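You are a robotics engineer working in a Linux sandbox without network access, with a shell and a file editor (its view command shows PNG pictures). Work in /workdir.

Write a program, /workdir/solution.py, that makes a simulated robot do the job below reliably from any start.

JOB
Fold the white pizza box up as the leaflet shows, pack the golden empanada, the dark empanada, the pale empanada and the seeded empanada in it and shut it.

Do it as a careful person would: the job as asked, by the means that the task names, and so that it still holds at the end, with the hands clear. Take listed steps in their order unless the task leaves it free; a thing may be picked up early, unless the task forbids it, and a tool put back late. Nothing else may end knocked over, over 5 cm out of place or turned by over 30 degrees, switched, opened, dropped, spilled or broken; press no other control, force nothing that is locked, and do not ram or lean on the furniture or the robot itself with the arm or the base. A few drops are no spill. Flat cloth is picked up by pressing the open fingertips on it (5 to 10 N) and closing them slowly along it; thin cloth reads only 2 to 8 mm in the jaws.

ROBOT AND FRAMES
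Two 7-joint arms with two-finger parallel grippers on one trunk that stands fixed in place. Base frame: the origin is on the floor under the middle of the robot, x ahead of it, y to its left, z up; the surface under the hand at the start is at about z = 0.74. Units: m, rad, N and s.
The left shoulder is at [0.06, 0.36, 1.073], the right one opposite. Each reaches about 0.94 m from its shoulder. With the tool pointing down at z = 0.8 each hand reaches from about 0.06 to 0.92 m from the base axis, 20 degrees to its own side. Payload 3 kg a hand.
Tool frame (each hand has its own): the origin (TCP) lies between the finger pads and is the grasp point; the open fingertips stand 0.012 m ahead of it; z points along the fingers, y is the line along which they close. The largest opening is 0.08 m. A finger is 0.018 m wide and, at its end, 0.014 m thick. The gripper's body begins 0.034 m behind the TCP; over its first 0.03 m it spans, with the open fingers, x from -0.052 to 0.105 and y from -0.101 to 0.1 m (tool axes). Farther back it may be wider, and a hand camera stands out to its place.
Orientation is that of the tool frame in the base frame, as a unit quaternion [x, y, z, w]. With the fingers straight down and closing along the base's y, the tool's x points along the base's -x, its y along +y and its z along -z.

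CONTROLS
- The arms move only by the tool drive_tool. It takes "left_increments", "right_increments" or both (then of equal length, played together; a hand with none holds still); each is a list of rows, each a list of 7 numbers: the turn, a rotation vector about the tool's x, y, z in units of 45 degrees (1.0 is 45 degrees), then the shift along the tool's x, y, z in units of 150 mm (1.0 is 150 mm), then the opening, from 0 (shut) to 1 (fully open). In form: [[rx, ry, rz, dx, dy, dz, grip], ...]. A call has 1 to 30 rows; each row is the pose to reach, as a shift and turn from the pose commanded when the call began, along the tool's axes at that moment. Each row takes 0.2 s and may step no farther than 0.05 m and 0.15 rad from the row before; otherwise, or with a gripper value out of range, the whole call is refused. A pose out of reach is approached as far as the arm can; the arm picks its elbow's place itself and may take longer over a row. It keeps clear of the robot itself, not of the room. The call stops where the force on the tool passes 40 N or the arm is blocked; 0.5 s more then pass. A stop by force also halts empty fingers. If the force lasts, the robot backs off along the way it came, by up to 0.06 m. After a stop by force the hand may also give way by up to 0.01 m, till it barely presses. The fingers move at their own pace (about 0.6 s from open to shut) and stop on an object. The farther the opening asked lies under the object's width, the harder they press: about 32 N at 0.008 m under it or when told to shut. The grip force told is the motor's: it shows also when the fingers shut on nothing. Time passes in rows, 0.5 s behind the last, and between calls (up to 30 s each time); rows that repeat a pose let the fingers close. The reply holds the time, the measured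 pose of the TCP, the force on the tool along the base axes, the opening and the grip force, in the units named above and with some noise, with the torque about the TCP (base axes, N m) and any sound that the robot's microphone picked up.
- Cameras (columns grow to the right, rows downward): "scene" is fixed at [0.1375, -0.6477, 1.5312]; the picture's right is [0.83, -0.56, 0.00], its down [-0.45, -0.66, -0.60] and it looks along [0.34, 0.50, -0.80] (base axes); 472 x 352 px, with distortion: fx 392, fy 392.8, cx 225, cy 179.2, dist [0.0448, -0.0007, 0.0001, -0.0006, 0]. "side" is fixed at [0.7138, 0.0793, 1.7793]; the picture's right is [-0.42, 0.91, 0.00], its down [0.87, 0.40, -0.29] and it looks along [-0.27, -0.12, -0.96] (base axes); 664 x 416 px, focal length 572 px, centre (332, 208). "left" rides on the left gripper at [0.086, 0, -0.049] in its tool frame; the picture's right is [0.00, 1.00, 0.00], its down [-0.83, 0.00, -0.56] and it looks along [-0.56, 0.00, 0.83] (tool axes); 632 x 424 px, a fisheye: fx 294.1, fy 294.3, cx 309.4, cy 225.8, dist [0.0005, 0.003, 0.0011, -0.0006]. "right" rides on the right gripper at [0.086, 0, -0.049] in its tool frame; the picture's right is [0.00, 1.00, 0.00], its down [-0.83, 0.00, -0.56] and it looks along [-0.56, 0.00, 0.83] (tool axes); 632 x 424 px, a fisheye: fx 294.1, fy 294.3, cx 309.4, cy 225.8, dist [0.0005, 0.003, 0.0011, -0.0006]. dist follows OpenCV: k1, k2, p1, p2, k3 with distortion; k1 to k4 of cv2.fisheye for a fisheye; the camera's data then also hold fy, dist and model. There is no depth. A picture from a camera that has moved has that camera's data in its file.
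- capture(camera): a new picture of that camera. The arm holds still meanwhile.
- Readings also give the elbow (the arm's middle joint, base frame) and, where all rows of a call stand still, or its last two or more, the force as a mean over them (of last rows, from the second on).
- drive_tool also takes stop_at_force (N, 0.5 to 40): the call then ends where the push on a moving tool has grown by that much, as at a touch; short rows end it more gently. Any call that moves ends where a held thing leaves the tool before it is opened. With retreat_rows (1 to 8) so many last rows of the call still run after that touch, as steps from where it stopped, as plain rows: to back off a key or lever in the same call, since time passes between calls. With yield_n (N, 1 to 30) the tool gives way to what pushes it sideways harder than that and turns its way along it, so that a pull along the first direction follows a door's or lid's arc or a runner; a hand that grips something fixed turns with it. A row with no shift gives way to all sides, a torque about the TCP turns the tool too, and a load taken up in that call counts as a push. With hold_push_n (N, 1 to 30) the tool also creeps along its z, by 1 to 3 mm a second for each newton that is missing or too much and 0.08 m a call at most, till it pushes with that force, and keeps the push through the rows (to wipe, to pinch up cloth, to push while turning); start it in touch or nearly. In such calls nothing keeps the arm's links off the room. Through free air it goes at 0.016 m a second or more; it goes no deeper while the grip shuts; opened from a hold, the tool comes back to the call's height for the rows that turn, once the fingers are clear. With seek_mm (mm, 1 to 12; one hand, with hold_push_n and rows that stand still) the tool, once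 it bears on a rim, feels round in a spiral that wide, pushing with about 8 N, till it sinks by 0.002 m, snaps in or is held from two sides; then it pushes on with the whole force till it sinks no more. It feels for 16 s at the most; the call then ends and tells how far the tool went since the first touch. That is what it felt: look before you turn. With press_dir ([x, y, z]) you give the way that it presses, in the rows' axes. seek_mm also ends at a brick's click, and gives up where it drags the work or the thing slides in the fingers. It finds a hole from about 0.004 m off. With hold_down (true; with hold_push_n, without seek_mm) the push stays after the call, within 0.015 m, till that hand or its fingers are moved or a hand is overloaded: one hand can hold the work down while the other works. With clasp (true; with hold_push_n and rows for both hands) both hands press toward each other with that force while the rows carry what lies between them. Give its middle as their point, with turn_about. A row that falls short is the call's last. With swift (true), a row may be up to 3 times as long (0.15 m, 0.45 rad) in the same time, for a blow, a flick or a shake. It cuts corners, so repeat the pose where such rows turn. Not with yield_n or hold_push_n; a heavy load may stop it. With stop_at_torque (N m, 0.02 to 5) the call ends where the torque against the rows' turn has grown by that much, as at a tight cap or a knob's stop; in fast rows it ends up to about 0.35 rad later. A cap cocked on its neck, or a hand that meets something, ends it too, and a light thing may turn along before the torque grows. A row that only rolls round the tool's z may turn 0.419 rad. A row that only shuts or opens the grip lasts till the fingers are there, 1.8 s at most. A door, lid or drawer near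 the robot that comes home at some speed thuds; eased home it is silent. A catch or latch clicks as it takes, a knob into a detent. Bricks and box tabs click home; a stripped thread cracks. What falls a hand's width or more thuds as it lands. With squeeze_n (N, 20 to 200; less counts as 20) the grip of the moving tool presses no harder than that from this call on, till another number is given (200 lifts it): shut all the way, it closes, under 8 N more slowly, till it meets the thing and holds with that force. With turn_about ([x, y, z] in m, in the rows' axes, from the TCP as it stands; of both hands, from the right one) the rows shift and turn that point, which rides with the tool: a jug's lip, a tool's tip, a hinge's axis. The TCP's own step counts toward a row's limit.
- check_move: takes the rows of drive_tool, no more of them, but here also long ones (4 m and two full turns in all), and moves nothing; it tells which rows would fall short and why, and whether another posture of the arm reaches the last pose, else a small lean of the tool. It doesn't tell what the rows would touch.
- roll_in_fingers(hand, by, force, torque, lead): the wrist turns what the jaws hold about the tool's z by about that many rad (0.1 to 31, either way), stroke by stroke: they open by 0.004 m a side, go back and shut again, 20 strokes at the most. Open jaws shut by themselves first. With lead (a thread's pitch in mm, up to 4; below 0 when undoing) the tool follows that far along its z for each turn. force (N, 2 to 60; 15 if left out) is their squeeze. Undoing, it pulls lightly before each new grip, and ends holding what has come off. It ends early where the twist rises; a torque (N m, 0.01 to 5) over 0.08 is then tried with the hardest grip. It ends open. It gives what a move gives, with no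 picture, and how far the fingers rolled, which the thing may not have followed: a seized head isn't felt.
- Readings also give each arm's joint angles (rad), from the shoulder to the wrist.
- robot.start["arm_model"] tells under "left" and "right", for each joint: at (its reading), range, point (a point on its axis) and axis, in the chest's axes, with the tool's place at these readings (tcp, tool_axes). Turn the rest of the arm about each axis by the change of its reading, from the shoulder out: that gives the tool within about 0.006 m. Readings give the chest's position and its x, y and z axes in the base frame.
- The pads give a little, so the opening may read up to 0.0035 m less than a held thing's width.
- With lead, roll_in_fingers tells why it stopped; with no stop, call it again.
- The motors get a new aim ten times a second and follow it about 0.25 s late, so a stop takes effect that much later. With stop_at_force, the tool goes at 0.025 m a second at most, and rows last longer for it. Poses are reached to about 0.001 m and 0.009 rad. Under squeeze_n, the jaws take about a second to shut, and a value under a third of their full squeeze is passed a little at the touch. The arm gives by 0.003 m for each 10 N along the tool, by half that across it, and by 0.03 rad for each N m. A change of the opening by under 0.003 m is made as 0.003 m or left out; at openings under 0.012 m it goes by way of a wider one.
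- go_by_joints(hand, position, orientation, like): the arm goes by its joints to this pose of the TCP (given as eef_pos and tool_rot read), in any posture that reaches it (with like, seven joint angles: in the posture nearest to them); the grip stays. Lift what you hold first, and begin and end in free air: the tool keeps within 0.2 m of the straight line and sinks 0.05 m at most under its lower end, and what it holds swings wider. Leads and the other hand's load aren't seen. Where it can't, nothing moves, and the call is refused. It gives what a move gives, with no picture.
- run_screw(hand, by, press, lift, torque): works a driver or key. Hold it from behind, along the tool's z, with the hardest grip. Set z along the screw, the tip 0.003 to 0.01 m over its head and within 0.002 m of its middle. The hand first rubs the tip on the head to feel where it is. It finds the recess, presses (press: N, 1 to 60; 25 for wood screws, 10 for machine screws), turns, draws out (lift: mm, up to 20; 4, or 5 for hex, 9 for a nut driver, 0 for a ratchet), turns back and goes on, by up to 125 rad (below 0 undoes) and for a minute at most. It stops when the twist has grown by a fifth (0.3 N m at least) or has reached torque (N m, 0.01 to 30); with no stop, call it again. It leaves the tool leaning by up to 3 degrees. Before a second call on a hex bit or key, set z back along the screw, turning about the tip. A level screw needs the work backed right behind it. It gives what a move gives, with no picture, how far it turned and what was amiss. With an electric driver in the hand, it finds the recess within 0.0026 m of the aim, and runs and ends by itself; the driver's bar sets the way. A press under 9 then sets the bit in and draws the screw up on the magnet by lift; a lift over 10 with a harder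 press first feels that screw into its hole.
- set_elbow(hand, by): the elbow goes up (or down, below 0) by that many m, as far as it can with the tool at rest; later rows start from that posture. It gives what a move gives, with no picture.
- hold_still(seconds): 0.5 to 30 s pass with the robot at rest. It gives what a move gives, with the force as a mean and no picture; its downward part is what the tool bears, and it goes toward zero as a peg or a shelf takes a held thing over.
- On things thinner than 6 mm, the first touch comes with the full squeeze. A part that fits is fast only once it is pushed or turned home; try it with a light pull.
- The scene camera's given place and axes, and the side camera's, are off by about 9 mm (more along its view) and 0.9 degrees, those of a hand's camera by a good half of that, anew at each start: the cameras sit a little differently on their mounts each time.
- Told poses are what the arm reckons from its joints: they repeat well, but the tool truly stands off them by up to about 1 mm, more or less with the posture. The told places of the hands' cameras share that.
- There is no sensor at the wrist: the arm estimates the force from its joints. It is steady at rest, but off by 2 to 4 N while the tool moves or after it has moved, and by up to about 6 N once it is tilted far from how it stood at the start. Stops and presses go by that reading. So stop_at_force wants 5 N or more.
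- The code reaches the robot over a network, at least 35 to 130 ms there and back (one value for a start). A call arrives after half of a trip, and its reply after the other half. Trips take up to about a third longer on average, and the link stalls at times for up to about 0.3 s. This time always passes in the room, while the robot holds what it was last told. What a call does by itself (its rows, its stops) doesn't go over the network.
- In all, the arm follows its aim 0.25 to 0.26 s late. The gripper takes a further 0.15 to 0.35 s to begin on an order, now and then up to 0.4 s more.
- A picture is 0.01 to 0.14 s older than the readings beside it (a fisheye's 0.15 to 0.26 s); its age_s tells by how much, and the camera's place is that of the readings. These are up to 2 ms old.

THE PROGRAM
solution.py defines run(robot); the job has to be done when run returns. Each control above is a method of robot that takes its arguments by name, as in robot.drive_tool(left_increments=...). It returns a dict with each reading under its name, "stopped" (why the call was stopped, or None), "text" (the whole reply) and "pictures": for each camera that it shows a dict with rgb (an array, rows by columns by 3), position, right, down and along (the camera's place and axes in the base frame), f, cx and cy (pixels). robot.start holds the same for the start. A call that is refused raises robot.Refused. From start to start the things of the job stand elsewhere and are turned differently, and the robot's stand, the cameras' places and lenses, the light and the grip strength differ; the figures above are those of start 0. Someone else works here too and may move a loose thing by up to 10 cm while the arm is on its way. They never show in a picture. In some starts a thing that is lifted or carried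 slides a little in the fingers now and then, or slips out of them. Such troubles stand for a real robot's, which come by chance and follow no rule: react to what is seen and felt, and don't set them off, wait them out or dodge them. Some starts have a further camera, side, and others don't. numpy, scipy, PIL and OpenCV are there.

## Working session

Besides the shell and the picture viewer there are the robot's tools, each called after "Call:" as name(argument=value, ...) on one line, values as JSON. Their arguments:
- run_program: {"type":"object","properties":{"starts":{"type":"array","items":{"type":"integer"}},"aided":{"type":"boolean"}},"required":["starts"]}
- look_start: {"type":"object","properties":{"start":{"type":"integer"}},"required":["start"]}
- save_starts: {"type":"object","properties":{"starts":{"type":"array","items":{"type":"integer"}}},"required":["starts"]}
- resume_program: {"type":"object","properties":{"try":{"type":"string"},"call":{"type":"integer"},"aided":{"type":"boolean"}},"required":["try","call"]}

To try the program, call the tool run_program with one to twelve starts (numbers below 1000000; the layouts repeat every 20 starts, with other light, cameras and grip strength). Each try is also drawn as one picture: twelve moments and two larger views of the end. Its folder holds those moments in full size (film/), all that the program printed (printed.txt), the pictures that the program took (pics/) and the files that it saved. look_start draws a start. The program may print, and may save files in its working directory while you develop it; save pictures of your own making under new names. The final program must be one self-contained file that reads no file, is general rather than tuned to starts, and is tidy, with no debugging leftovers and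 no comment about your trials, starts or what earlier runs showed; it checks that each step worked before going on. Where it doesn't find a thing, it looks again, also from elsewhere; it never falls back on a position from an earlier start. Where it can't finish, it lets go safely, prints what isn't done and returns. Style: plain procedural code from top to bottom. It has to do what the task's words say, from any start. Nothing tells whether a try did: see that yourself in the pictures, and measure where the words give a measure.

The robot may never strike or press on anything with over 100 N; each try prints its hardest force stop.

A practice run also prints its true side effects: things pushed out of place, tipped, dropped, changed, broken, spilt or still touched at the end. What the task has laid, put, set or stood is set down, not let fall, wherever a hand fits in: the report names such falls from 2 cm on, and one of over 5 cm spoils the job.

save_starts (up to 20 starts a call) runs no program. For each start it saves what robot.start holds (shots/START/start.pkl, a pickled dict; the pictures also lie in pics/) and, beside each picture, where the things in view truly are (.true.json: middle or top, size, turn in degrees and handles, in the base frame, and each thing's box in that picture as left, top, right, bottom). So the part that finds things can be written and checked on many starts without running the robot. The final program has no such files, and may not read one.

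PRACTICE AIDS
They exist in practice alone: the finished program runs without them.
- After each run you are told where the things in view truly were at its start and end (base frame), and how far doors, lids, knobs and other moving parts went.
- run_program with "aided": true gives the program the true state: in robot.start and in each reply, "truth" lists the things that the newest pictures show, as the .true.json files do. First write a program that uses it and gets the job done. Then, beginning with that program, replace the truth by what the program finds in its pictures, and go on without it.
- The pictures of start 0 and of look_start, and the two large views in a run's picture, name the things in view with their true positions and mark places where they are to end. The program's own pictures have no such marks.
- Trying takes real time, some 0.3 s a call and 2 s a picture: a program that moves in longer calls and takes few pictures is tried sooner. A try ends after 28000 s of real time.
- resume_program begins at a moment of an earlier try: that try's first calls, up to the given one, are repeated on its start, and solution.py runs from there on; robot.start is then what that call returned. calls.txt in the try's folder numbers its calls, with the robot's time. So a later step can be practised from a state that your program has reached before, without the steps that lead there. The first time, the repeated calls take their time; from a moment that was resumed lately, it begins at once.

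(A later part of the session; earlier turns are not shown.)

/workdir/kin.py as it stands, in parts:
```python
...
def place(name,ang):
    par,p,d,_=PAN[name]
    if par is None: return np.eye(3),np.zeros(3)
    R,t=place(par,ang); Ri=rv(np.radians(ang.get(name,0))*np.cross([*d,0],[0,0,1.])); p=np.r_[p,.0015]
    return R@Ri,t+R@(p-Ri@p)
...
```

```bash
cd /workdir; (python3 feas.py nwing,fwing,flap 150,165,180,195 -.2,-.13,-.06,.01,.08 > /tmp/f1.txt &  python3 feas.py raise,shut 165,180,195 -.2,-.13,-.06,.01,.08 > /tmp/f2.txt; wait); cat /tmp/f1.txt /tmp/f2.txt | sed 's/ *|  */|/g; s/   */ /g'
```

```text
nwing 150.0 y: [-0.2, -0.13, -0.06, 0.01, 0.08]
 0.38 22 -43 0.40r4|22 17 0.36r4|22 76 0.36r4|22 76 0.40r4|22 76 0.31l4
 0.43 22 -12 0.54r4|22 42 0.51r4|22 76 0.50r4|22 76 0.54r4|22 76 0.35l4
 0.48 22 28 0.70r4|22 72 0.66r4|22 76 0.66r4|22 76 0.59l4|22 76 0.39l4
 0.54 22 63 0.74l2|22 76 0.87r4|22 76 0.86r4|22 76 0.66l4|22 76 0.46l4
 0.6 22 76 0.65l2|22 76 0.86l2|22 76 0.97l4|22 76 0.75l4|22 76 0.56l4
nwing 165.0 y: [-0.2, -0.13, -0.06, 0.01, 0.08]
 0.38 22 -81 0.59r4|22 -22 0.56r4|22 32 0.57r4|22 76 0.61r4|22 76 0.52l4
 0.43 22 -55 0.64l2|22 -3 0.72r4|22 62 0.73r4|22 76 0.77r4|22 76 0.57l4
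 0.48 22 -5 0.57l2|22 24 0.82l2|22 76 0.91r4|22 76 0.84l4|22 76 0.62l4
 0.54 22 55 0.40l2|22 73 0.75l2|22 76 0.92l2|22 76 0.92l4|22 76 0.70l4
 0.6 35 67!0.30l2|22 71 0.64l2|22 76 0.85l2|22 76 0.86r2|22 76 0.80l4
nwing 180.0 y: [-0.2, -0.13, -0.06, 0.01, 0.08]
 0.38 22 -51 0.35l2|22 -51 0.74l2|22 -16 0.79r4|22 51 0.84r4|22 76 0.73l4
 0.43 26 -15!0.20l2|22 -1 0.69l2|22 17 0.89l2|22 69 1.02r4|22 76 0.79l4
 0.48 32 23!0.22l2|22 49 0.62l2|22 60 0.84l2|22 76 0.98r2|22 76 0.86l4
 0.54 43 63!0.17l4|22 69 0.47l2|22 67 0.76l2|22 62 0.83r2|22 62 0.78r2
 0.6 60 11!0.22l2|31 27!0.25l2|22 25 0.64l2|22 21 0.63r2|22 25 0.54r2
nwing 195.0 y: [-0.2, -0.13, -0.06, 0.01, 0.08]
 0.38 24 -16!0.27l2|22 5 0.54l2|22 16 0.78l2|22 38 0.94l2|22 76 0.92l4
 0.43 28 23!0.18l4|22 43 0.45l2|22 64 0.74l2|22 75 0.91l2|22 71 0.88r2
 0.48 36 60!0.08l4|25 76!0.28l2|22 55 0.68l2|22 55 0.82r2|22 39 0.74r2
 0.54 60 21!0.21l2|32 31!0.23l4|22 15 0.54l2|22 12 0.61r2|22 1 0.48r2
 0.6 90 -50!0.15l4|47 -49!0.15l2|20 -49!0.23l2|2 -62!0.23r2 |-13 -28!0.14r4
fwing 150.0 y: [-0.2, -0.13, -0.06, 0.01, 0.08]
 0.38 23 -14 0.15r4|23 -9 0.12r4|23 10 0.13r4|23 32 0.18r4|23 42 0.27r4
 0.43 23 0 0.29r4|23 5 0.27r4|23 18 0.27r4|23 33 0.32r4|23 42 0.41r4
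 0.48 23 13 0.44r4|23 16 0.42r4|23 25 0.43r4|23 31 0.47r4|23 40 0.47l6
 0.54 43 43!0.00l2|23 26 0.61r4|23 26 0.62r4|23 29 0.66r4|23 36 0.52l6
 0.6 23 30 0.43l2|23 26 0.69l2|23 25 0.82r4|23 28 0.72l6|23 33 0.58l6
fwing 165.0 y: [-0.2, -0.13, -0.06, 0.01, 0.08]
 0.38 23 1 0.33r4|23 1 0.31r4|23 2 0.32r4|23 7 0.37r4|23 11 0.31l7
 0.43 27 19!0.00l2|23 11 0.46r4|23 11 0.47r4|23 15 0.52r4|23 20 0.46l7
 0.48 23 27 0.36l2|23 22 0.62r4|23 21 0.63r4|23 25 0.68r4|23 26 0.62l7
 0.54 33 48!0.19l2|23 34 0.60l2|23 29 0.79l2|23 26 0.84l7|23 25 0.73l6
 0.6 56 64!0.09l2|23 35 0.46l2|23 29 0.70l2|23 26 0.85l2|23 25 0.77l6
fwing 180.0 y: [-0.2, -0.13, -0.06, 0.01, 0.08]
 0.38 27 17!0.15l2|23 -11 0.49r4|23 -16 0.45l7|23 -16 0.39l7|23 -13 0.32l7
 0.43 31 31!0.19l2|23 -2 0.59l2|23 -8 0.55l7|23 -8 0.49l7|23 -6 0.44l7
 0.48 41 53!0.14l2|23 9 0.49l2|23 2 0.64l7|23 1 0.60l7|23 3 0.56l7
 0.54 58 76!0.08l2|25 31!0.29l2|23 14 0.64l2|23 13 0.73l7|23 16 0.71l7
 0.6 77 64!0.36l2|43 58!0.34l2|25 36!0.00l2|23 25 0.65r2|23 28 0.57r2
fwing 195.0 y: [-0.2, -0.13, -0.06, 0.01, 0.08]
 0.38 28 16!0.20l2|23 -16 0.42l7|23 -26 0.37l7|23 -30 0.33l7|23 -31 0.30l7
 0.43 36 36!0.15l2|23 -1 0.16l2|23 -18 0.45l7|23 -22 0.41l7|23 -24 0.39l7
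 0.48 53 64!0.09l4|29 18!0.16l2|23 -8 0.53l7|23 -13 0.50l7|23 -15 0.49l7
 0.54 73 75!0.37l2|38 45!0.35l2|23 6 0.40l2|23 -1 0.62l7|23 -2 0.52r2
 0.6 90 10!0.33l2|58 34!0.31l2|34 33!0.29l2|23 12!0.34r2|23 10!0.30r2
flap 150.0 y: [-0.2, -0.13, -0.06, 0.01, 0.08]
 0.38 20 17!0.00r4 |-18 -46!0.00r4 |201 -63!0.00r3 |251 23!0.00r1 |205 34!0.00r2
 0.43 20 41!0.00r4 |225 21!0.00r2 |242 -13!0.00r2|4 -5!0.00r2 |282 19!0.00r2
 0.48 20 36 0.00r4|20 40!0.00r4|20 18!0.00r4|8 29!0.00r4|20 36!0.00r4
 0.54 20 34 0.01l4|20 41 0.05r4|20 41 0.01r4|20 41 0.01r4|20 41 0.05r4
 0.6 30 50!0.19l2|20 41 0.22r4|20 41 0.18r4|20 41 0.18r4|20 41 0.21r4
flap 165.0 y: [-0.2, -0.13, -0.06, 0.01, 0.08]
 0.38 20 -1 0.06r4|25 45!0.00r4|20 41!0.00r4|20 -10!0.00r4|6 27!0.00r4
 0.43 20 29 0.17r4|20 38 0.06r4|20 41!0.00r4|20 41!0.00r4|20 41!0.00r4
 0.48 20 41 0.28r4|20 41 0.19r4|20 41 0.12r4|20 41 0.10r4|20 41 0.12r4
 0.54 33 54!0.35l2|20 41 0.35r4|20 41 0.30r4|20 41 0.27r4|20 41 0.29r4
 0.6 55 76!0.34l2|20 41 0.09l2|20 41 0.48r4|20 41 0.46r4|20 41 0.48r4
flap 180.0 y: [-0.2, -0.13, -0.06, 0.01, 0.08]
 0.38 10 -3!0.00l2|20 34 0.19r4|20 41 0.13r4|20 41 0.10r4|20 41 0.11r4
 0.43 20 40 0.39r4|20 41 0.32r4|20 41 0.27r4|20 41 0.24r4|20 41 0.25r4
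 0.48 25 46!0.15l2|20 41 0.46r4|20 41 0.42r4|20 41 0.40r4|20 41 0.41r4
 0.54 54 74!0.31l2|16 36!0.00l2|20 41 0.61r4|20 41 0.59r4|20 41 0.60r4
 0.6 81 98!0.30l2|35 56!0.17l2|20 41 0.52l2|20 41 0.67l2|20 41 0.77l2
flap 195.0 y: [-0.2, -0.13, -0.06, 0.01, 0.08]
 0.38 20 33 0.49r4|20 40 0.42r4|20 41 0.38r4|20 41 0.39r4|20 41 0.41r4
 0.43 20 36 0.34l2|20 41 0.57r4|20 41 0.54r4|20 41 0.54r4|20 41 0.57r4
 0.48 40 54!0.29l2|20 41 0.54l2|20 41 0.70l2|20 41 0.71r4|20 41 0.69l6
 0.54 72 82!0.30l2|20 41 0.25l2|20 41 0.59l2|20 41 0.72l2|20 41 0.80l6
 0.6 101 105!0.27l2|53 74!0.21l2|20 41 0.01l2|20 41 0.60l2|20 41 0.72l2
raise 165.0 y: [-0.2, -0.13, -0.06, 0.01, 0.08]
 0.38 137 73 0.25r4 |137 54 0.20r4 |137 38 0.20r4 |137 25 0.23r4 |137 14 0.30r4
 0.43 137 76 0.39r4 |137 60 0.35r4 |137 46 0.34r4 |137 34 0.37r4 |137 25 0.44r4
 0.48 137 79 0.54r4 |137 66 0.50r4 |137 53 0.50r4 |137 42 0.53r4 |137 34 0.59r4
 0.54 137 83 0.74r4 |137 71 0.70r4 |137 60 0.69r4 |137 51 0.72r4 |137 47 0.78r4
 0.6 137 89 0.82l2 |137 78 0.91r4 |137 69 0.91r4 |137 64 0.94r4 |137 67 0.97r2
raise 180.0 y: [-0.2, -0.13, -0.06, 0.01, 0.08]
 0.38 137 94 0.39r4 |137 80 0.40r4 |137 67 0.41r4 |137 55 0.41l4 |137 46 0.31l4
 0.43 137 97 0.55r4 |137 85 0.55r4 |137 73 0.54l4 |137 63 0.49l4 |137 50 0.42l4
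 0.48 137 100 0.71r4 |137 89 0.72r4 |137 79 0.67l4 |137 70 0.58l4 |137 54 0.53l4
 0.54 137 106 0.93l6 |137 96 0.87l6 |137 87 0.84l4 |137 80 0.74l4 |137 62 0.68l4
 0.6 137 102 0.89l2 |137 102 0.99l2 |137 97 0.96l6 |137 83 0.94l4 |137 66 0.87l4
raise 195.0 y: [-0.2, -0.13, -0.06, 0.01, 0.08]
 0.38 137 112 0.52r4 |137 100 0.47l6 |137 90 0.33l4 |137 56 0.31l6 |137 29 0.30l4
 0.43 137 107 0.63l6 |137 105 0.55l6 |137 96 0.44l4 |137 86 0.38l4 |137 30 0.38l4
 0.48 137 100 0.70l6 |137 106 0.62l6 |137 103 0.57l4 |137 96 0.47l4 |137 39 0.46l4
 0.54 137 91 0.79l6 |137 98 0.73l6 |137 102 0.68l6 |137 98 0.63l4 |137 60 0.58l4
 0.6 137 83 0.84r2 |137 88 0.83l6 |137 93 0.79l6 |137 95 0.79l6 |137 69 0.74l4
shut 165.0 y: [-0.2, -0.13, -0.06, 0.01, 0.08]
 0.38 70 2!0.00r4|70 -12!0.00r4|70 -22!0.00r4|70 -26!0.00r4 |109 52!0.00r4
 0.43 70 6 0.14r4|70 -8 0.06r4|70 -17 0.04r4|70 -21 0.09r4|70 -22 0.21r4
 0.48 70 9 0.28r4|70 -6 0.22r4|70 -14 0.21r4|70 -18 0.25r4|70 -22 0.34r4
 0.54 70 13 0.45r4|70 -2 0.40r4|70 -11 0.40r4|70 -15 0.43r4|70 -21 0.49r4
 0.6 70 19 0.64r4|70 3 0.59r4|70 -8 0.58r4|70 -15 0.61r4|70 -17 0.59r4
shut 180.0 y: [-0.2, -0.13, -0.06, 0.01, 0.08]
 0.38 70 29 0.14r4|70 11 0.16r4|70 -4 0.13r4|70 -13 0.16r4|70 -17 0.24r4
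 0.43 70 34 0.29r4|70 17 0.31r4|70 2 0.29r4|70 -9 0.31r4|70 -14 0.38r4
 0.48 70 40 0.44r4|70 24 0.47r4|70 8 0.45r4|70 -4 0.46r4|70 -12 0.52r4
 0.54 70 48 0.63r4|70 33 0.63l6|70 18 0.63r4|70 5 0.65r4|70 -5 0.70r4
 0.6 70 58 0.71l2|70 45 0.78l2|70 31 0.83l6|70 19 0.85r4|70 9 0.89r4
shut 195.0 y: [-0.2, -0.13, -0.06, 0.01, 0.08]
 0.38 74 59!0.00l6|75 47!0.00l6|74 29!0.00l6|70 11 0.34l4|70 0 0.23l4
 0.43 70 62 0.08l6|70 47 0.04l6|70 34 0.06l6|70 21 0.47l4|70 10 0.35l4
 0.48 70 70 0.19l6|70 56 0.17l6|70 43 0.19l6|70 32 0.24l6|70 22 0.48l4
 0.54 70 78 0.34l6|70 68 0.32l6|70 57 0.34l6|70 48 0.39l6|70 40 0.62l4
 0.6 70 87 0.48l6|70 78 0.46l6|70 70 0.48l6|70 63 0.53l6|70 51 0.66l6
```

```bash
cd /workdir
for r in 033 034 037; do echo "== $r"; sed -n '/^def run/,$p' runs/${r}_start18/solution.py; done; cut -c1-175 runs/033_start18/printed.txt | tail -22; cut -c1-175 runs/034_start18/printed.txt | head -14;  cut -c1-175 runs/037_start18/printed.txt
```

```text
== 033
def run(robot):
  try:
    init(robot)
    setbox(things('side'))
    up('right',0.05); up('left',0.05)
    RH=O(-90,-40); oh=(-0.009,0,0.012)
    free('right',at((0,0.2,0.15),RH,oh),RH,1)
    press('right',(0,0.135,0.003),RH,oh,20); setbox()
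    k=dict(r=0.044,wall=86)
    ear('left',1,-1,1,145,**k); free('left',R=O(-150)); setbox(); ear('left',-1,-1,1,145,**k)
    RH=O(-90,25); oh=(0.009,0,0.012)
    free('left',at((0,-0.135,0.1),RH,oh),RH,1)
    up('right',0.1)
    press('left',(0,-0.135,0.003),RH,oh,20,1); setbox()
    ear('right',1,1,-1,150,**k); setbox(); ear('right',-1,1,1,150,**k)
    up('left',0.11); up('right',0.05); setbox(things('side'))
    RH=O(-90,-50); oh=(-0.009,0,0.012)
    free('right',at((0,0.2,0.15),O(0),oh),O(0),0.4); free('right',at((0,0.12,0.1),RH,oh),RH,0.4)
    press('right',(0,0.086,0.003),RH,oh,24); setbox(); show('hold')
    R=O(0); free('left',at((0,-0.25,0.1),R),R,0)
    lift('left','right',(0,-0.0916),(0,-1),0.1054,R,final=70,N=8,g=0)
    setbox(things('side'))
    w=0.045; L=0.1054
    two('left',-.2,.1,10,w,'A',0); two('left',-.195,.035,10,w,'A',0)
    for t in (27,35,45,55,65,75,82,88,91):
        a=np.radians(t); h=0.015-0.005*(t-27)/64
        two('left',round(-.0916-L*np.cos(a)-0.0015*np.sin(a)-h*0.17*(t<80),4),round(.0015+L*np.sin(a)-h,4),10,w,'A',t in(45,82,91))
    wait(6); setbox()
    for t,ro in ((15,25),(30,40),(45,45),(60,45)):
        a=np.radians(t); r=0.042
        two('left',-.096+r*np.sin(a)-0.0015*np.cos(a),.0525+r*np.cos(a)+0.0015*np.sin(a),ro,w,'A')
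    show('up',cam='side')
    for a in ((-.096,.04,35,.045),(-.096,.04,25,.045),(-.096,.04,15,.045),(-.095,.04,0,.045),(-.094,.03,0,.04),(-.094,.022,0,.032),(-.094,.017,0,.024),(-.094,.015,0,.016),(-.094,.014,0,.008)): two('left',*a)
    wait(2); show('end',cam='side'); print(S['r']['text'][-200:])
    two('left',-.1,.014,0,.03); up('left',0.1); show('rel',cam='side')
  except SystemExit: pass
== 034
def run(robot):
  try:
    init(robot)
    setbox(things('side'))
    w=0.045
    for a in ((-.087,.095,20,w),(-.076,.092,30,w),(-.068,.085,35,w)): two('left',*a,'A')
    for a in ((-.077,.071,35,w),(-.076,.064,30,w),(-.075,.057,20,w),(-.074,.05,10,.036),(-.073,.04,0,.03),(-.073,.028,0,.03),(-.073,.016,0,.024)): two('left',*a,'P')
    show('up',cam='side')
    for a in ((-.094,.015,0,.016),(-.094,.014,0,.008)): two('left',*a)
    wait(2); show('end'); print(S['r']['text'][-200:])
    two('left',-.1,.014,0,.03); up('left',0.1); show('rel',cam='side')
  except SystemExit: pass
== 037
def run(robot):
  try:
    init(robot)
    setbox(things('side'))
    R=O(0); off=(0,0,0.012)
    free('left',at((0,-0.088,0.065),R,off),R,0)
    for z in (0.056,0.054,0.052,0.05,0.048):
        goto('left',at((0,-0.088,z),R,off),R); st()
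    wait(3); st()
    up('left',0.1); wait(2); show('rel',cam='left'); print(list(S['r'].keys()))
  except SystemExit: pass
0.0044
90 LS=84 LF=83 RF=83 LB=90 RB=85 box[0 0 2] y177 t0 R[-59.9  87.3  32. ]f[-1  1  0]
150 LS=80 RS=83 LF=83 RF=83 LB=147 RB=85 box[0 0 2] y177 t0 R[-81.4  48.9  30.4]f[2 1 0]
rel LS=81 RS=83 LF=83 RF=83 LB=86 RB=85 box[0 0 2] y177 t0 
hold LS=81 RS=83 LF=83 RF=83 LB=86 RB=85 box[0 0 1] y177 t0 L[   0.8 -126.6  108.2]f[ 1 -1  0] R[-3.  79.6  9.7]f[ 2 -2 24]
top 2.9 tip [  -0.8 -196.1    1.4] d 5.1 k 0 pre LS=81 RS=83 LF=83 RF=83 LB=86 RB=85 box[0 1 1] y177 t0 L[  -0.7 -210.1    1.5]f[  0 -13   4] R[-2.8 76.3  9.5]f[ 2 -1 26]
30 LS=81 RS=83 LF=83 RF=83 LB=86 RB=85 F=17 T=12 I=11 box[0 2 1] y177 t0 L[  -0.4 -194.1   51.9]f[ 0 -7  1] R[-2.9 76.2  9.5]f[ 2 -1 25]
70 LS=81 RS=83 LF=83 RF=83 LB=86 RB=85 F=55 T=14 I=13 box[0 2 1] y177 t0 L[  -0.2 -140.2   97.9]f[ 2 -6  6] R[-2.7 76.2  9.5]f[ 2 -1 25]
rel LS=81 RS=83 RF=83 LB=86 RB=85 F=26 box[0 2 1] y177 t0 
(-170, 62, 10, 0.045) 43.9  LS=81 RS=83 LF=83 RF=83 LB=86 RB=85 F=40 T=2 I=2 box[0 0 1] y177 t0 L[  -0.1 -205.6   56.8]f[ 1 -4  0]
(-108, 95, 10, 0.045) 44.2  LS=80 RS=83 LF=86 RF=87 LB=86 RB=85 F=76 T=6 I=5 box[0 0 1] y177 t0 L[   0.  -143.5   89.1]f[ 0 -3  1]
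(-91, 97, 10, 0.045) 44.2  LS=80 RS=83 LF=89 RF=89 LB=86 RB=85 F=86 T=6 I=5 box[0 0 1] y177 t0 L[   0.2 -127.2   90.8]f[ 0 -3 -1]
(-87, 93, 25, 0.045) 44.5  LS=80 RS=83 LF=90 RF=90 LB=86 RB=85 F=90 T=5 I=5 box[0 0 1] y177 t0 L[  -0.3 -119.8   78.1]f[-1 -2  2]
(-76, 90, 40, 0.045) 44.7  LS=80 RS=82 LF=98 RF=101 LB=86 RB=85 F=92 T=12 I=10 box[0 0 1] y177 t0 L[  -0.1 -104.7   66.8]f[ 1 -4  5]
(-67, 83, 45, 0.045) 45.2  LS=80 RS=82 LF=102 RF=107 LB=86 RB=85 F=92 T=23 I=13 box[0 0 1] y177 t0 L[  0.1 -93.   59.2]f[ 1 -5  7]
(-60, 75, 45, 0.045) 46.0  LS=80 RS=82 LF=102 RF=107 LB=86 RB=85 F=92 T=45 I=13 box[0 0 1] y177 t0 L[ -0.1 -85.3  51.6]f[-1 -2  9]
up LS=80 RS=82 LF=102 RF=106 LB=86 RB=85 F=92 T=45 I=13 box[0 0 1] y177 t0 L[ -0.1 -85.3  51.6]f[-1 -2  9] R[-2.8 73.7  9.5]f[ 0 -1 26]
(-96, 40, 35, 0.045) 44.7  LS=80 RS=82 LF=109 RF=119 LB=86 RB=85 F=93 T=55 I=11 box[0 0 1] y177 t0 L[ -0.2 -77.4  53.8]f[ 0 -5  5]
(-96, 40, 25, 0.045) 44.2  LS=82 RS=82 LF=110 RF=115 LB=86 RB=85 F=93 T=60 I=15 box[0 0 1] y177 t0 L[ -0.3 -77.4  52.9]f[ 2 -9 10]
(-96, 40, 15, 0.045) 43.2  LS=82 RS=82 LF=110 RF=113 LB=86 RB=85 F=93 T=55 I=29 box[0 0 1] y177 t0 L[ -1.4 -76.3  53. ]f[  6 -12  18]
   ! stopped in row 2 (left hand): the force on the tool passed its limit at 41 N (the readings are from after the stop); the commanded pose is now the measured one
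(-95, 40, 0, 0.045) 44.5  LS=83 RS=83 LF=104 RF=104 LB=86 RB=85 F=92 T=52 I=37 box[0 2 1] y177 t0 L[ -3.1 -74.1  57.1]f[ 1 -1  4]
(-87, 95, 20, 0.045) 44.5  LS=80 RS=83 LF=90 RF=90 LB=86 RB=85 F=90 T=5 I=5 box[0 0 1] y177 t0 L[  -0.1 -121.2   83.1]f[ 1 -2  2]
(-76, 92, 30, 0.045) 44.2  LS=80 RS=82 LF=98 RF=100 LB=86 RB=85 F=92 T=11 I=10 box[0 0 1] y177 t0 L[  -0.1 -107.6   74.8]f[ 1 -5  4]
(-68, 85, 35, 0.045) 45.0  LS=80 RS=82 LF=102 RF=106 LB=86 RB=85 F=92 T=20 I=13 box[0 0 1] y177 t0 L[ -0.7 -97.7  66.6]f[ 1 -3  6]
(-77, 71, 35, 0.045) 45.5  LS=80 RS=82 LF=101 RF=105 LB=86 RB=85 F=92 T=28 I=13 box[0 0 1] y177 t0 L[ -1.1 -95.1  61.6]f[ 1 -3  8]
(-76, 64, 30, 0.045) 45.8  LS=80 RS=82 LF=97 RF=97 LB=86 RB=85 F=91 T=41 I=14 box[0 0 1] y177 t0 L[ -0.8 -94.4  56.1]f[-1 -1  7]
(-75, 57, 20, 0.045) 46.0  LS=81 RS=82 LF=98 RF=97 LB=86 RB=85 F=91 T=50 I=18 box[0 0 1] y177 t0 L[ -1.  -93.9  54.9]f[ 1  0 11]
(-74, 50, 10, 0.036) 36.9  LS=85 RS=85 LF=97 RF=97 LB=86 RB=85 F=90 T=65 I=26 box[0 0 1] y177 t0 L[ -1.2 -89.1  52.5]f[ 1  0 12]
(-73, 40, 0, 0.03) 30.4  LS=90 RS=90 LF=92 RF=92 LB=87 RB=85 F=90 T=98 I=22 box[0 0 1] y177 t0 L[ -0.8 -85.9  44.7]f[0 0 8]
(-73, 28, 0, 0.03) 30.7  LS=90 RS=90 LF=91 RF=91 LB=87 RB=85 F=90 T=98 I=47 box[0 0 1] y177 t0 L[ -0.4 -85.   31.9]f[0 2 8]
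(-73, 16, 0, 0.024) 24.4  LS=90 RS=90 LF=90 RF=90 LB=87 RB=85 F=90 T=98 I=59 box[0 0 1] y177 t0 L[ -0.3 -82.1  18.6]f[0 2 5]
up LS=90 RS=90 LF=90 RF=90 LB=87 RB=85 F=90 T=98 I=59 box[0 0 1] y177 t0 L[ -0.3 -82.1  18.6]f[0 2 5] R[-2.8 73.7  9.9]f[ 1 -2 26]
(-94, 15, 0, 0.016) 22.1  LS=90 RS=90 LF=90 RF=90 LB=87 RB=85 F=89 T=96 I=63 box[0 0 1] y177 t0 L[ -0.1 -82.8  18.4]f[1 1 6]
(-94, 14, 0, 0.008) 21.3  LS=90 RS=90 LF=90 RF=90 LB=87 RB=85 F=89 T=94 I=66 box[0 0 1] y177 t0 L[ -0.2 -83.5  18.4]f[-1  9  6]
end LS=90 RS=90 LF=90 RF=90 LB=87 RB=85 F=89 T=93 I=68 box[ 0 -1  1] y177 t0 L[ -0.1 -84.   18.4]f[-1  8  6] R[-2.8 73.7  9.9]f[ 1 -1 26]
[]  LS=89 RS=89 RF=90 LB=87 RB=85 F=90 T=78 I=101 box[0 0 1] y177 t0 L[ -0.4 -88.1  56.2]f[ 1 -1  0]
[]  LS=89 RS=89 RF=90 LB=87 RB=85 F=90 T=78 I=101 box[0 0 1] y177 t0 L[ -0.5 -88.3  55.2]f[ 0 -1  3]
   ! heard: click, click
['heard: click, click']  LS=89 RS=89 RF=90 LB=87 RB=85 F=90 T=80 I=99 box[0 0 1] y177 t0 L[ -0.5 -88.2  54.8]f[ 1 -2  7]
[]  LS=89 RS=89 RF=90 LB=87 RB=85 F=90 T=80 I=99 box[0 0 1] y177 t0 L[ -0.4 -87.8  54.7]f[ 3 -2 10]
[]  LS=89 RS=89 RF=90 LB=87 RB=85 F=90 T=81 I=98 box[0 0 1] y177 t0 L[ -0.6 -87.2  54.6]f[ 4 -2 14]
[]  LS=89 RS=89 RF=90 LB=87 RB=85 F=90 T=81 I=98 box[0 0 1] y177 t0 L[ -0.6 -87.2  54.5]f[ 4 -2 14]
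rel LS=89 RS=89 RF=90 LB=87 RB=85 F=90 T=81 I=98 box[0 0 1] y177 t0 L[ -0.4 -88.8 148. ]f[ 0 -1  0] R[-2.8 73.8  9.9]f[ 1 -2 25]
['stopped', 'text', 'time', 'left_eef_pos', 'left_tool_rot', 'left_ft_force', 'left_mean force', 'left_torque', 'left_width', 'left_grasp_force', 'left_joint angles', 'left_el
```

```bash
cd /workdir; grep -h "   !" runs/0*/printed.txt | sed 's/[0-9.]\+/N/g' | sort | uniq -c | sort -rn | head -20; grep -n -B3 -A3 "held thing" runs/033_start18/printed.txt runs/027_start18/printed.txt | cut -c1-220 | head -30; cut -c1-150 runs/033_start18/printed.txt | head -18; cut -c1-190 runs/032_start18/printed.txt
```

```text
     15    ! stops so far: N, the hardest at N N
     10    ! stopped in row N (right hand): the force on the tool passed its limit at N N (the readings are from after the stop); the commanded pose is now the measured one
     10    ! stopped in row N (left hand): the force on the tool passed its limit at N N (the readings are from after the stop); the commanded pose is now the measured one
      6    ! ['right hand out of reach, approached as far as the arm can: row N (row N: the arm would meet the other arm; short by N m and N rad)']
      2    ! stopped in row N (left hand): the force on the tool passed its limit at N N (the readings are from after the stop) (hand on the other arm); the commanded pose is now th
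      1 golden empanada N N    ! left hand OOR: row N (row N: the arm would meet the other arm; short by N m and N rad)
      1 [ N -N  N]    ! left hand OOR: row N (row N: the arm would meet the other arm; short by N m and N rad)
      1    ! stops so far: N, the hardest at N N stopped in row N (right hand): the force on the tool passed its limit at N N (the readings are from after the stop); the commanded p
      1    ! stopped in row N (right hand): the held thing left the tool; the commanded pose is now the measured one
      1    ! stopped in row N (right hand): the force on the tool passed its limit at N N (the readings are from after the stop) (hand on the other arm); the commanded pose is now th
      1    ! stopped in row N (right hand): the force on the tool passed its limit at N N (the readings are from after the stop) (hand on the other arm); the commanded pose is now t
      1    ! stopped in row N (left hand): the held thing left the tool; the commanded pose is now the measured one
      1    ! stopped in row N (left hand): the arm was blocked (arm near the other arm); the commanded pose is now the measured one
      1    ! right hand OOR: row N (row N: joint N at its end (N is at the shoulder); short by N m and N rad)
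      1    ! heard: click, click
      1    ! ['right hand out of reach, approached as far as the arm can: row N (row N: joint N, N at its end (N is at the shoulder); short by N m and N rad)']
      1    ! ["stopped in row N (right hand): the force on the tool changed by as much as was asked; the commanded pose now lies on the row's line, as far along as the tool got"]
runs/033_start18/printed.txt-7-0.0044
runs/033_start18/printed.txt-8-90 LS=84 LF=90 RF=83 RB=-12 box[0 0 2] y177 t0 L[-59.  -87.5  32.5]f[ 0 -2  0]
runs/033_start18/printed.txt-9-145 LS=80 LF=141 RB=-12 box[0 0 2] y177 t0 L[-77.7 -50.9  30.8]f[ 2  1 -1]
runs/033_start18/printed.txt:10:   ! stopped in row 4 (left hand): the held thing left the tool; the commanded pose is now the measured one
runs/033_start18/printed.txt-11-rel LS=78 LF=84 RB=-12 box[0 0 2] y177 t0 
runs/033_start18/printed.txt-12-grip RS=84 LF=83 RF=83 RB=2 box[0 0 2] y177 t0 R[103.2 131.2  28.8]f[-1 -1  0]
runs/033_start18/printed.txt-13-0.0042
--
runs/027_start18/printed.txt-17-0.0044
runs/027_start18/printed.txt-18-90 LS=82 LF=83 RF=83 LB=89 RB=88 box[0 0 2] y177 t0 R[-64.5  88.1  32.5]f[-1  2 -1]
runs/027_start18/printed.txt-19-153 LS=74 RS=79 LF=83 RF=83 LB=147 RB=88 box[0 0 2] y177 t0 R[-86.5  52.2  29.7]f[ 3 -1  1]
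runs/027_start18/printed.txt:20:   ! stopped in row 7 (right hand): the held thing left the tool; the commanded pose is now the measured one
runs/027_start18/printed.txt-21-rel LS=75 RS=79 LF=83 RF=83 LB=87 RB=88 box[0 0 2] y177 t0 
runs/027_start18/printed.txt-22- LS=75 RS=79 LF=83 RF=83 LB=87 RB=88 box[0 0 2] y177 t0 L[  -2.8 -127.9   85.4]f[ 1 -1  0] R[-72.2  65.4  90.9]f[ 0 -1  1]
grip RS=87 RF=-1 RB=-12 box[0 0 2] y177 t0 L[ 104.  -132.3   29.3]f[0 0 0]
0.0042
90 RS=86 RF=90 RB=-12 box[0 0 2] y177 t0 L[ 60.  -88.1  32.6]f[ 0 -2  0]
145 RS=81 RF=142 RB=-12 box[0 0 2] y177 t0 L[ 78.7 -51.9  31.4]f[ 1 -1 -1]
rel RS=82 RF=83 RB=-12 box[0 0 1] y177 t0 
grip LS=84 LF=3 RB=-12 box[0 0 2] y177 t0 L[-103.  -131.9   29.2]f[ 0 -1 -1]
0.0044
90 LS=84 LF=90 RF=83 RB=-12 box[0 0 2] y177 t0 L[-59.  -87.5  32.5]f[ 0 -2  0]
145 LS=80 LF=141 RB=-12 box[0 0 2] y177 t0 L[-77.7 -50.9  30.8]f[ 2  1 -1]
   ! stopped in row 4 (left hand): the held thing left the tool; the commanded pose is now the measured one
rel LS=78 LF=84 RB=-12 box[0 0 2] y177 t0 
grip RS=84 LF=83 RF=83 RB=2 box[0 0 2] y177 t0 R[103.2 131.2  28.8]f[-1 -1  0]
0.0042
90 RS=86 LF=83 RF=83 RB=90 box[0 0 2] y177 t0 R[59.  87.3 31.4]f[-1  1  1]
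150 LS=78 RS=82 LF=83 RF=83 RB=147 box[0 0 2] y177 t0 R[81.3 49.3 30.4]f[-1  1  0]
rel LS=78 RS=83 LF=83 RF=83 RB=85 box[0 0 2] y177 t0 
grip LS=83 LF=83 RF=83 LB=2 box[0 0 2] y177 t0 R[-103.6  131.3   28.9]f[-1  1  1]
0.0044
70 LS=70 RS=36 box[0 0 2] y177 t0 L[  -0.2 -126.4    6.4]f[ 6 -3 24] R[-80.   10.6  38.4]f[-5  0 -1]
100 LS=97 RS=36 box[0 0 2] y177 t0 L[  -0.2 -126.4    6.4]f[ 6 -3 24] R[-57.6  10.4  42.1]f[-6  0  1]
148 LS=138 RS=36 LF=-3 LB=-2 box[0 0 1] y177 t0 L[  -0.2 -126.4    6.4]f[ 6 -3 24] R[-33.1  10.3  29.7]f[-8  1 10]
held LS=141 RS=36 LF=-11 LB=-11 box[0 0 1] y177 t0 L[  -0.3 -126.3    6.4]f[ 6 -3 24] R[-31.6  10.3  28.3]f[-6  1  8]
rel LS=83 RS=36 box[0 0 1] y177 t0 
70 LS=83 RS=67 box[-2  0  2] y177 t0 L[  -1.2 -126.4    6.3]f[ 4 -2 23] R[81.5  9.8 37.9]f[6 0 2]
100 LS=83 RS=95 box[-2  0  1] y177 t0 L[  -1.5 -126.5    6.3]f[ 4 -2 23] R[57.4  9.7 41.1]f[4 1 3]
156 LS=83 RS=141 RF=-6 RB=-5 box[-4  0  1] y177 t0 L[  -2.1 -126.8    6.5]f[ 2 -2 22] R[30.   9.7 26.9]f[15  2 24]
held LS=83 RS=148 RF=-28 RB=-28 box[-4  0  1] y177 t0 L[  -2.2 -126.8    6.5]f[ 1 -2 21] R[26.9  9.7 23.9]f[ 6  0 13]
rel LS=83 RS=87 RF=-12 RB=-12 box[-4  0  1] y177 t0 
 LS=83 RS=87 RF=-12 RB=-12 box[-3  0  2] y177 t0 L[   0.3 -126.7   56.8]f[ 1 -1  0] R[74.4 10.  98.8]f[0 0 1]
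```

```bash
cd /workdir; python3 - <<'E'
import pickle,json,glob,numpy as np
for s in range(20):
    st=pickle.load(open(f'shots/{s}/start.pkl','rb'))
    T={}
    for f in glob.glob(f'shots/{s}/pics/*.true.json'):
        d=json.load(open(f))
        for t in (d if isinstance(d,list) else d['things']): T[t['name']]=t
    b=T['white pizza box']; o=T['serving board']
    print(s,b['centre'],b['size'],b['yaw'],'|',o['centre'][:2],o['size'],o['yaw'],'|',np.round(st['left_eef_pos'],2),np.round(st['right_eef_pos'],2),[t['size'] for n,t in T.items() if 'empanada' in n][0],np.round(st['chest position'],3))
print({k:v for k,v in st['pictures']['left'].items() if k!='rgb'})
E
```

```text
0 [0.485, -0.126, 0.741] [0.203, 0.183, 0.003] 156.0 | [0.51, 0.269] [0.16, 0.26, 0.014] -154.0 | [0.45 0.28 1.05] [ 0.48 -0.08  1.03] [0.088, 0.05, 0.026] [-0.    -0.     1.073]
1 [0.455, -0.273, 0.741] [0.203, 0.183, 0.003] 171.0 | [0.438, 0.192] [0.16, 0.26, 0.014] 31.0 | [0.59 0.29 1.05] [ 0.59 -0.26  0.99] [0.088, 0.05, 0.026] [ 0.    -0.     1.073]
2 [0.474, -0.227, 0.741] [0.203, 0.183, 0.003] 153.0 | [0.499, 0.252] [0.16, 0.26, 0.014] 23.0 | [0.5  0.36 1.06] [ 0.59 -0.12  1.04] [0.088, 0.05, 0.026] [ 0.    -0.     1.073]
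3 [0.532, -0.13, 0.741] [0.203, 0.183, 0.003] 156.0 | [0.718, 0.297] [0.16, 0.26, 0.014] -127.0 | [0.48 0.37 0.99] [ 0.65 -0.21  1.01] [0.088, 0.05, 0.026] [ 0.    -0.     1.073]
4 [0.442, 0.016, 0.741] [0.203, 0.183, 0.003] -167.0 | [0.445, 0.411] [0.16, 0.26, 0.014] -17.0 | [0.4  0.53 1.  ] [0.53 0.02 0.99] [0.088, 0.05, 0.026] [ 0.    -0.     1.073]
5 [0.459, -0.329, 0.741] [0.203, 0.183, 0.003] 15.0 | [0.604, 0.247] [0.16, 0.26, 0.014] -37.0 | [0.53 0.22 1.  ] [ 0.51 -0.18  1.06] [0.088, 0.05, 0.026] [ 0.    -0.     1.073]
6 [0.429, -0.177, 0.741] [0.203, 0.183, 0.003] 170.0 | [0.461, 0.234] [0.16, 0.26, 0.014] -111.0 | [0.47 0.34 1.05] [ 0.52 -0.1   1.08] [0.088, 0.05, 0.026] [-0.    -0.     1.073]
7 [0.409, -0.141, 0.741] [0.203, 0.183, 0.003] -172.0 | [0.431, 0.252] [0.16, 0.26, 0.014] -111.0 | [0.44 0.36 1.07] [ 0.48 -0.07  1.04] [0.088, 0.05, 0.026] [0.    0.    1.073]
8 [0.622, 0.034, 0.741] [0.203, 0.183, 0.003] 173.0 | [0.594, 0.403] [0.16, 0.26, 0.014] -178.0 | [0.42 0.48 0.98] [0.6  0.02 0.99] [0.088, 0.05, 0.026] [-0.    -0.     1.073]
9 [0.634, -0.238, 0.742] [0.203, 0.183, 0.003] 162.0 | [0.648, 0.12] [0.16, 0.26, 0.014] 93.0 | [0.65 0.2  0.98] [ 0.46 -0.25  1.07] [0.088, 0.05, 0.026] [-0.    -0.     1.073]
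10 [0.563, -0.308, 0.741] [0.203, 0.183, 0.003] 153.0 | [0.628, 0.142] [0.16, 0.26, 0.014] -74.0 | [0.52 0.18 1.01] [ 0.62 -0.28  1.  ] [0.088, 0.05, 0.026] [-0.    -0.     1.073]
11 [0.493, -0.208, 0.741] [0.203, 0.183, 0.003] 148.0 | [0.55, 0.135] [0.16, 0.26, 0.014] 42.0 | [0.55 0.2  1.06] [ 0.57 -0.24  0.99] [0.088, 0.05, 0.026] [0.    0.    1.073]
12 [0.387, -0.203, 0.741] [0.203, 0.183, 0.003] -177.0 | [0.481, 0.112] [0.16, 0.26, 0.014] -130.0 | [0.51 0.23 1.01] [ 0.57 -0.29  1.06] [0.088, 0.05, 0.026] [ 0.    -0.     1.073]
13 [0.435, -0.142, 0.741] [0.203, 0.183, 0.003] 167.0 | [0.47, 0.24] [0.16, 0.26, 0.014] 2.0 | [0.48 0.32 1.05] [ 0.51 -0.13  1.04] [0.088, 0.05, 0.026] [-0.    -0.     1.073]
14 [0.554, -0.168, 0.741] [0.203, 0.183, 0.003] 161.0 | [0.475, 0.178] [0.16, 0.26, 0.014] -16.0 | [0.57 0.28 1.02] [ 0.55 -0.2   1.01] [0.088, 0.05, 0.026] [0.    0.    1.073]
15 [0.495, -0.256, 0.741] [0.203, 0.183, 0.003] 166.0 | [0.481, 0.179] [0.16, 0.26, 0.014] 13.0 | [0.6  0.19 1.  ] [ 0.49 -0.17  1.02] [0.088, 0.05, 0.026] [ 0.    -0.     1.073]
16 [0.476, -0.249, 0.741] [0.203, 0.183, 0.003] 154.0 | [0.656, 0.187] [0.16, 0.26, 0.014] 143.0 | [0.59 0.24 1.03] [ 0.5  -0.22  1.04] [0.088, 0.05, 0.026] [ 0.    -0.     1.073]
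17 [0.524, -0.198, 0.741] [0.203, 0.183, 0.003] -164.0 | [0.503, 0.238] [0.16, 0.26, 0.014] -109.0 | [0.52 0.23 1.08] [ 0.51 -0.2   1.02] [0.088, 0.05, 0.026] [ 0.    -0.     1.073]
18 [0.542, -0.082, 0.741] [0.203, 0.183, 0.003] 177.0 | [0.661, 0.375] [0.16, 0.26, 0.014] 105.0 | [0.54 0.4  1.  ] [ 0.59 -0.1   1.04] [0.088, 0.05, 0.026] [-0.    -0.     1.073]
19 [0.445, -0.238, 0.741] [0.203, 0.183, 0.003] 179.0 | [0.527, 0.096] [0.16, 0.26, 0.014] -83.0 | [0.65 0.22 1.  ] [ 0.59 -0.33  1.04] [0.088, 0.05, 0.026] [-0.    -0.     1.073]
{'position': array([0.5583, 0.2229, 1.0517]), 'right': array([0.0047, 1.    , 0.0042]), 'down': array([ 0.8258, -0.0063,  0.5638]), 'along': array([ 5.638e-01,  8.000e-04, -8.259e-01]), 'f': 294.1, 'cx': 309.4, 'cy': 225.8, 'fy': 294.3, 'dist': array([ 0.0005,  0.003 ,  0.0011, -0.0006]), 'model': 'fisheye', 'age_s': 0.246}
```

```bash
mkdir -p /workdir/src; cd /workdir/src; cat > a_head.py <<'E'
"""Fold the pizza box as the leaflet shows, pack the four empanadas and shut the lid.

Lengths are in m and angles in degrees. The box frame lies on the table under the middle of the
box's floor: Y runs toward the lid, X toward the side wall that is to face the robot.
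"""
from types import SimpleNamespace

import cv2
import numpy as np
from scipy.optimize import least_squares
from scipy.spatial.transform import Rotation

TABLE = 0.74
CARD = 0.003
X, Y, Z = np.eye(3)
HANDS = ('left', 'right')
SHOULDER = {'left': np.array([0.06, 0.36]), 'right': np.array([0.06, -0.36])}
PARK = {'left': np.array([0.40, 0.36, 1.04]), 'right': np.array([0.44, -0.55, 1.04])}
CAMERA = np.array([0.086, 0, -0.049])
TIP = 0.012
FINGER = 0.014
HALF_FINGER = 0.009
OPEN = 0.08

S = SimpleNamespace()


class Trouble(Exception):
    """A step did not go as planned."""
E
cat > b_move.py <<'E'


# ---------------------------------------------------------------- frames and motion

def turn(axis, degrees):
    return Rotation.from_rotvec(np.asarray(axis) * np.radians(degrees)).as_matrix()


def wrap(degrees):
    return (degrees + 180) % 360 - 180


def heading(vector):
    return np.degrees(np.arctan2(vector[1], vector[0]))


def posture(yaw=0, pitch=0, roll=0):
    """Fingers down, the camera toward yaw; pitch leans the hand toward its camera, roll toward its y."""
    return turn(Z, yaw) @ np.diag([1.0, -1, -1]) @ turn(Y, -pitch) @ turn(X, roll)


def box_axes():
    return turn(Z, S.box[2])


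def to_base(point):
    return np.array([S.box[0], S.box[1], TABLE]) + np.asarray(point, float) @ box_axes().T


def to_box(point):
    return (np.asarray(point, float) - [S.box[0], S.box[1], TABLE]) @ box_axes()


def on_box(point, rotation, contact=(0, 0, TIP), opening=None):
    """The tool pose that brings a point of the tool to a point of the box."""
    rotation = box_axes() @ rotation
    return to_base(point) - rotation @ contact, rotation, opening


def tool(hand):
    return np.array(S.reply[hand + '_eef_pos']), Rotation.from_quat(S.reply[hand + '_tool_rot']).as_matrix()


def tool_point(hand, contact):
    position, rotation = tool(hand)
    return to_box(position + rotation @ contact)


def force(hand):
    return np.array(S.reply[hand + '_ft_force']) @ box_axes()


def wait(seconds):
    S.reply = S.robot.hold_still(seconds=seconds)
    S.clicks += S.reply['text'].count('click')


def fill_in(paths, step):
    """Rows for each hand that run through its poses (position, rotation, opening) in step with the other."""
    rows = {hand: [S.aim[hand]] for hand in paths}
    for poses in zip(*paths.values()):
        legs = {}
        for hand, pose in zip(paths, poses):
            start = rows[hand][-1]
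            end = [old if new is None else new for old, new in zip(start, pose)]
            legs[hand] = start, end, Rotation.from_matrix(start[1].T @ end[1]).as_rotvec()
        count = max(max(np.linalg.norm(end[0] - start[0]) / step, np.linalg.norm(spin) / 0.14)
                    for start, end, spin in legs.values())
        count = max(1, int(np.ceil(count - 1e-6)))
        for hand, (start, end, spin) in legs.items():
            rows[hand] += [(start[0] + (end[0] - start[0]) * share,
                            start[1] @ Rotation.from_rotvec(spin * share).as_matrix(), end[2])
                           for share in np.arange(1, count + 1) / count]
    return {hand: poses[1:] for hand, poses in rows.items()}


def increment(origin, pose):
    spin = Rotation.from_matrix(origin[1].T @ pose[1]).as_rotvec() / np.radians(45)
    shift = (pose[0] - origin[0]) @ origin[1] / 0.15
    return [float(value) for value in (*spin, *shift, np.clip(pose[2] / OPEN, 0, 1))]


def drive(paths, step=0.04, **options):
    """Move the hands through their poses; None in a pose keeps that part. Returns why it stopped, if it did."""
    rows = fill_in(paths, step)
    for first in range(0, len(next(iter(rows.values()))), 30):
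        part = {hand: poses[first:first + 30] for hand, poses in rows.items()}
        S.reply = S.robot.drive_tool(**options, **{
            hand + '_increments': [increment(S.aim[hand], pose) for pose in poses] for hand, poses in part.items()})
        S.clicks += S.reply['text'].count('click')
        for hand, poses in part.items():
            short = S.reply['stopped'] or hand + ' hand out of reach' in S.reply['text']
            S.aim[hand] = (*tool(hand), poses[-1][2]) if short else poses[-1]
        if S.reply['stopped']:
            return S.reply['stopped']
    return None


def move(hand, *poses, step=0.04, **options):
    stopped = drive({hand: poses}, step, **options)
    if stopped:
        raise Trouble(f'the {hand} hand was stopped: {stopped}')


def shifted(hand, offset):
    """The hand's aim, shifted along the box's axes."""
    return S.aim[hand][0] + box_axes() @ offset, None, None


def grip(hand, opening):
    move(hand, (None, None, opening))


def reach(hand, *poses, step=0.04, **options):
    """A move through free air that has to arrive."""
    goal = fill_in({hand: poses}, 1)[hand][-1]
    for attempt in range(3):
        move(hand, *poses, step=step, **options)
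        position, rotation = tool(hand)
        if (np.linalg.norm(position - goal[0]) < 0.0025
                and Rotation.from_matrix(rotation.T @ goal[1]).magnitude() < 0.025):
            return
        wait(0.5)
        S.aim[hand], poses = (*tool(hand), goal[2]), (goal,)
    raise Trouble(f'the {hand} hand does not reach its place')


def wrist_angle(hand, position, rotation):
    """The camera's heading, counted on the side of the wrist's dead zone that the wrist can turn through."""
    side = 1 if hand == 'left' else -1
    radial = heading(position[:2] - SHOULDER[hand])
    return radial + side * ((side * (heading(rotation[:, 0]) - radial) + 42) % 360 - 42)


def rise(hand, height):
    """Straight up, till the fingertips are that high over the table."""
    position, rotation = tool(hand)
    S.aim[hand] = S.aim[hand] if np.linalg.norm(S.aim[hand][0] - position) < 0.02 else (position, rotation, S.aim[hand][2])
    if position[2] < TABLE + height + TIP - 0.003:
        move(hand, (np.array([*S.aim[hand][0][:2], TABLE + height + TIP]), None, None))


def fly(hand, pose, height=0.13):
    """Up, across and down to a pose; the wrist turns the way that its range allows."""
    rise(hand, height)
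    start, end = S.aim[hand], np.array([*pose[0][:2], max(pose[0][2], TABLE + height + TIP)])
    first, last = wrist_angle(hand, *start[:2]), wrist_angle(hand, end, pose[1])
    lean = Rotation.from_matrix(start[1].T @ turn(Z, first - last) @ pose[1]).as_rotvec()
    path = [(start[0] + (end - start[0]) * share,
             turn(Z, (last - first) * share) @ start[1] @ Rotation.from_rotvec(lean * share).as_matrix(), pose[2])
            for share in (0.25, 0.5, 0.75, 1, 1)]
    reach(hand, *path, pose)


def park(hand, height=0.13):
    fly(hand, (PARK[hand], posture(180), None), height)


def viewpoint(place, height, yaw=180, pitch=-22):
    """The tool pose that holds the hand's camera that high over a place on the table."""
    rotation = posture(yaw, pitch)
    return np.array([place[0], place[1], TABLE + height]) - rotation @ CAMERA, rotation, OPEN
E
cat > dev_survey.py <<'E'
import pickle
def run(robot):
    S.robot=robot; S.reply=robot.start; S.clicks=0; S.box=np.array([0.5,-0.2,180.])
    S.aim={h:(*tool(h),OPEN) for h in HANDS}; D=[]
    def shot(h,tag):
        wait(0.5); r=robot.capture(camera=h); D.append(dict(tag=tag,hand=h,pic=r['pictures'][h],truth=r.get('truth'),tool=tool(h),reply={k:v for k,v in S.reply.items() if k not in('pictures','truth','text')}))
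    try:
        park('left',0.26)
        for i,(p,hh,yaw,pit) in enumerate((((0.44,-0.22),0.42,180,-22),((0.45,-0.22),0.42,180,0),((0.48,-0.34),0.36,270,-15),((0.48,-0.06),0.36,100,-15),((0.46,-0.2),0.24,180,-15))):
            fly('right',viewpoint(p,hh,yaw,pit),0.15); shot('right',f'r{i}')
        park('right',0.26)
        for i,(p,hh,yaw,pit) in enumerate((((0.5,0.22),0.42,180,-22),((0.46,-0.1),0.40,180,-22),((0.48,-0.02),0.36,80,-15),((0.44,-0.2),0.36,230,-10),((0.46,-0.15),0.24,170,-15))):
            fly('left',viewpoint(p,hh,yaw,pit),0.15); shot('left',f'l{i}')
    except Trouble as e: print('TROUBLE',e,S.reply['text'][-300:])
    pickle.dump(D,open('data.pkl','wb'))
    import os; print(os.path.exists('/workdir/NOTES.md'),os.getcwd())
E
cat a_head.py b_move.py dev_survey.py > ../solution.py
```

```text
(no output)
```

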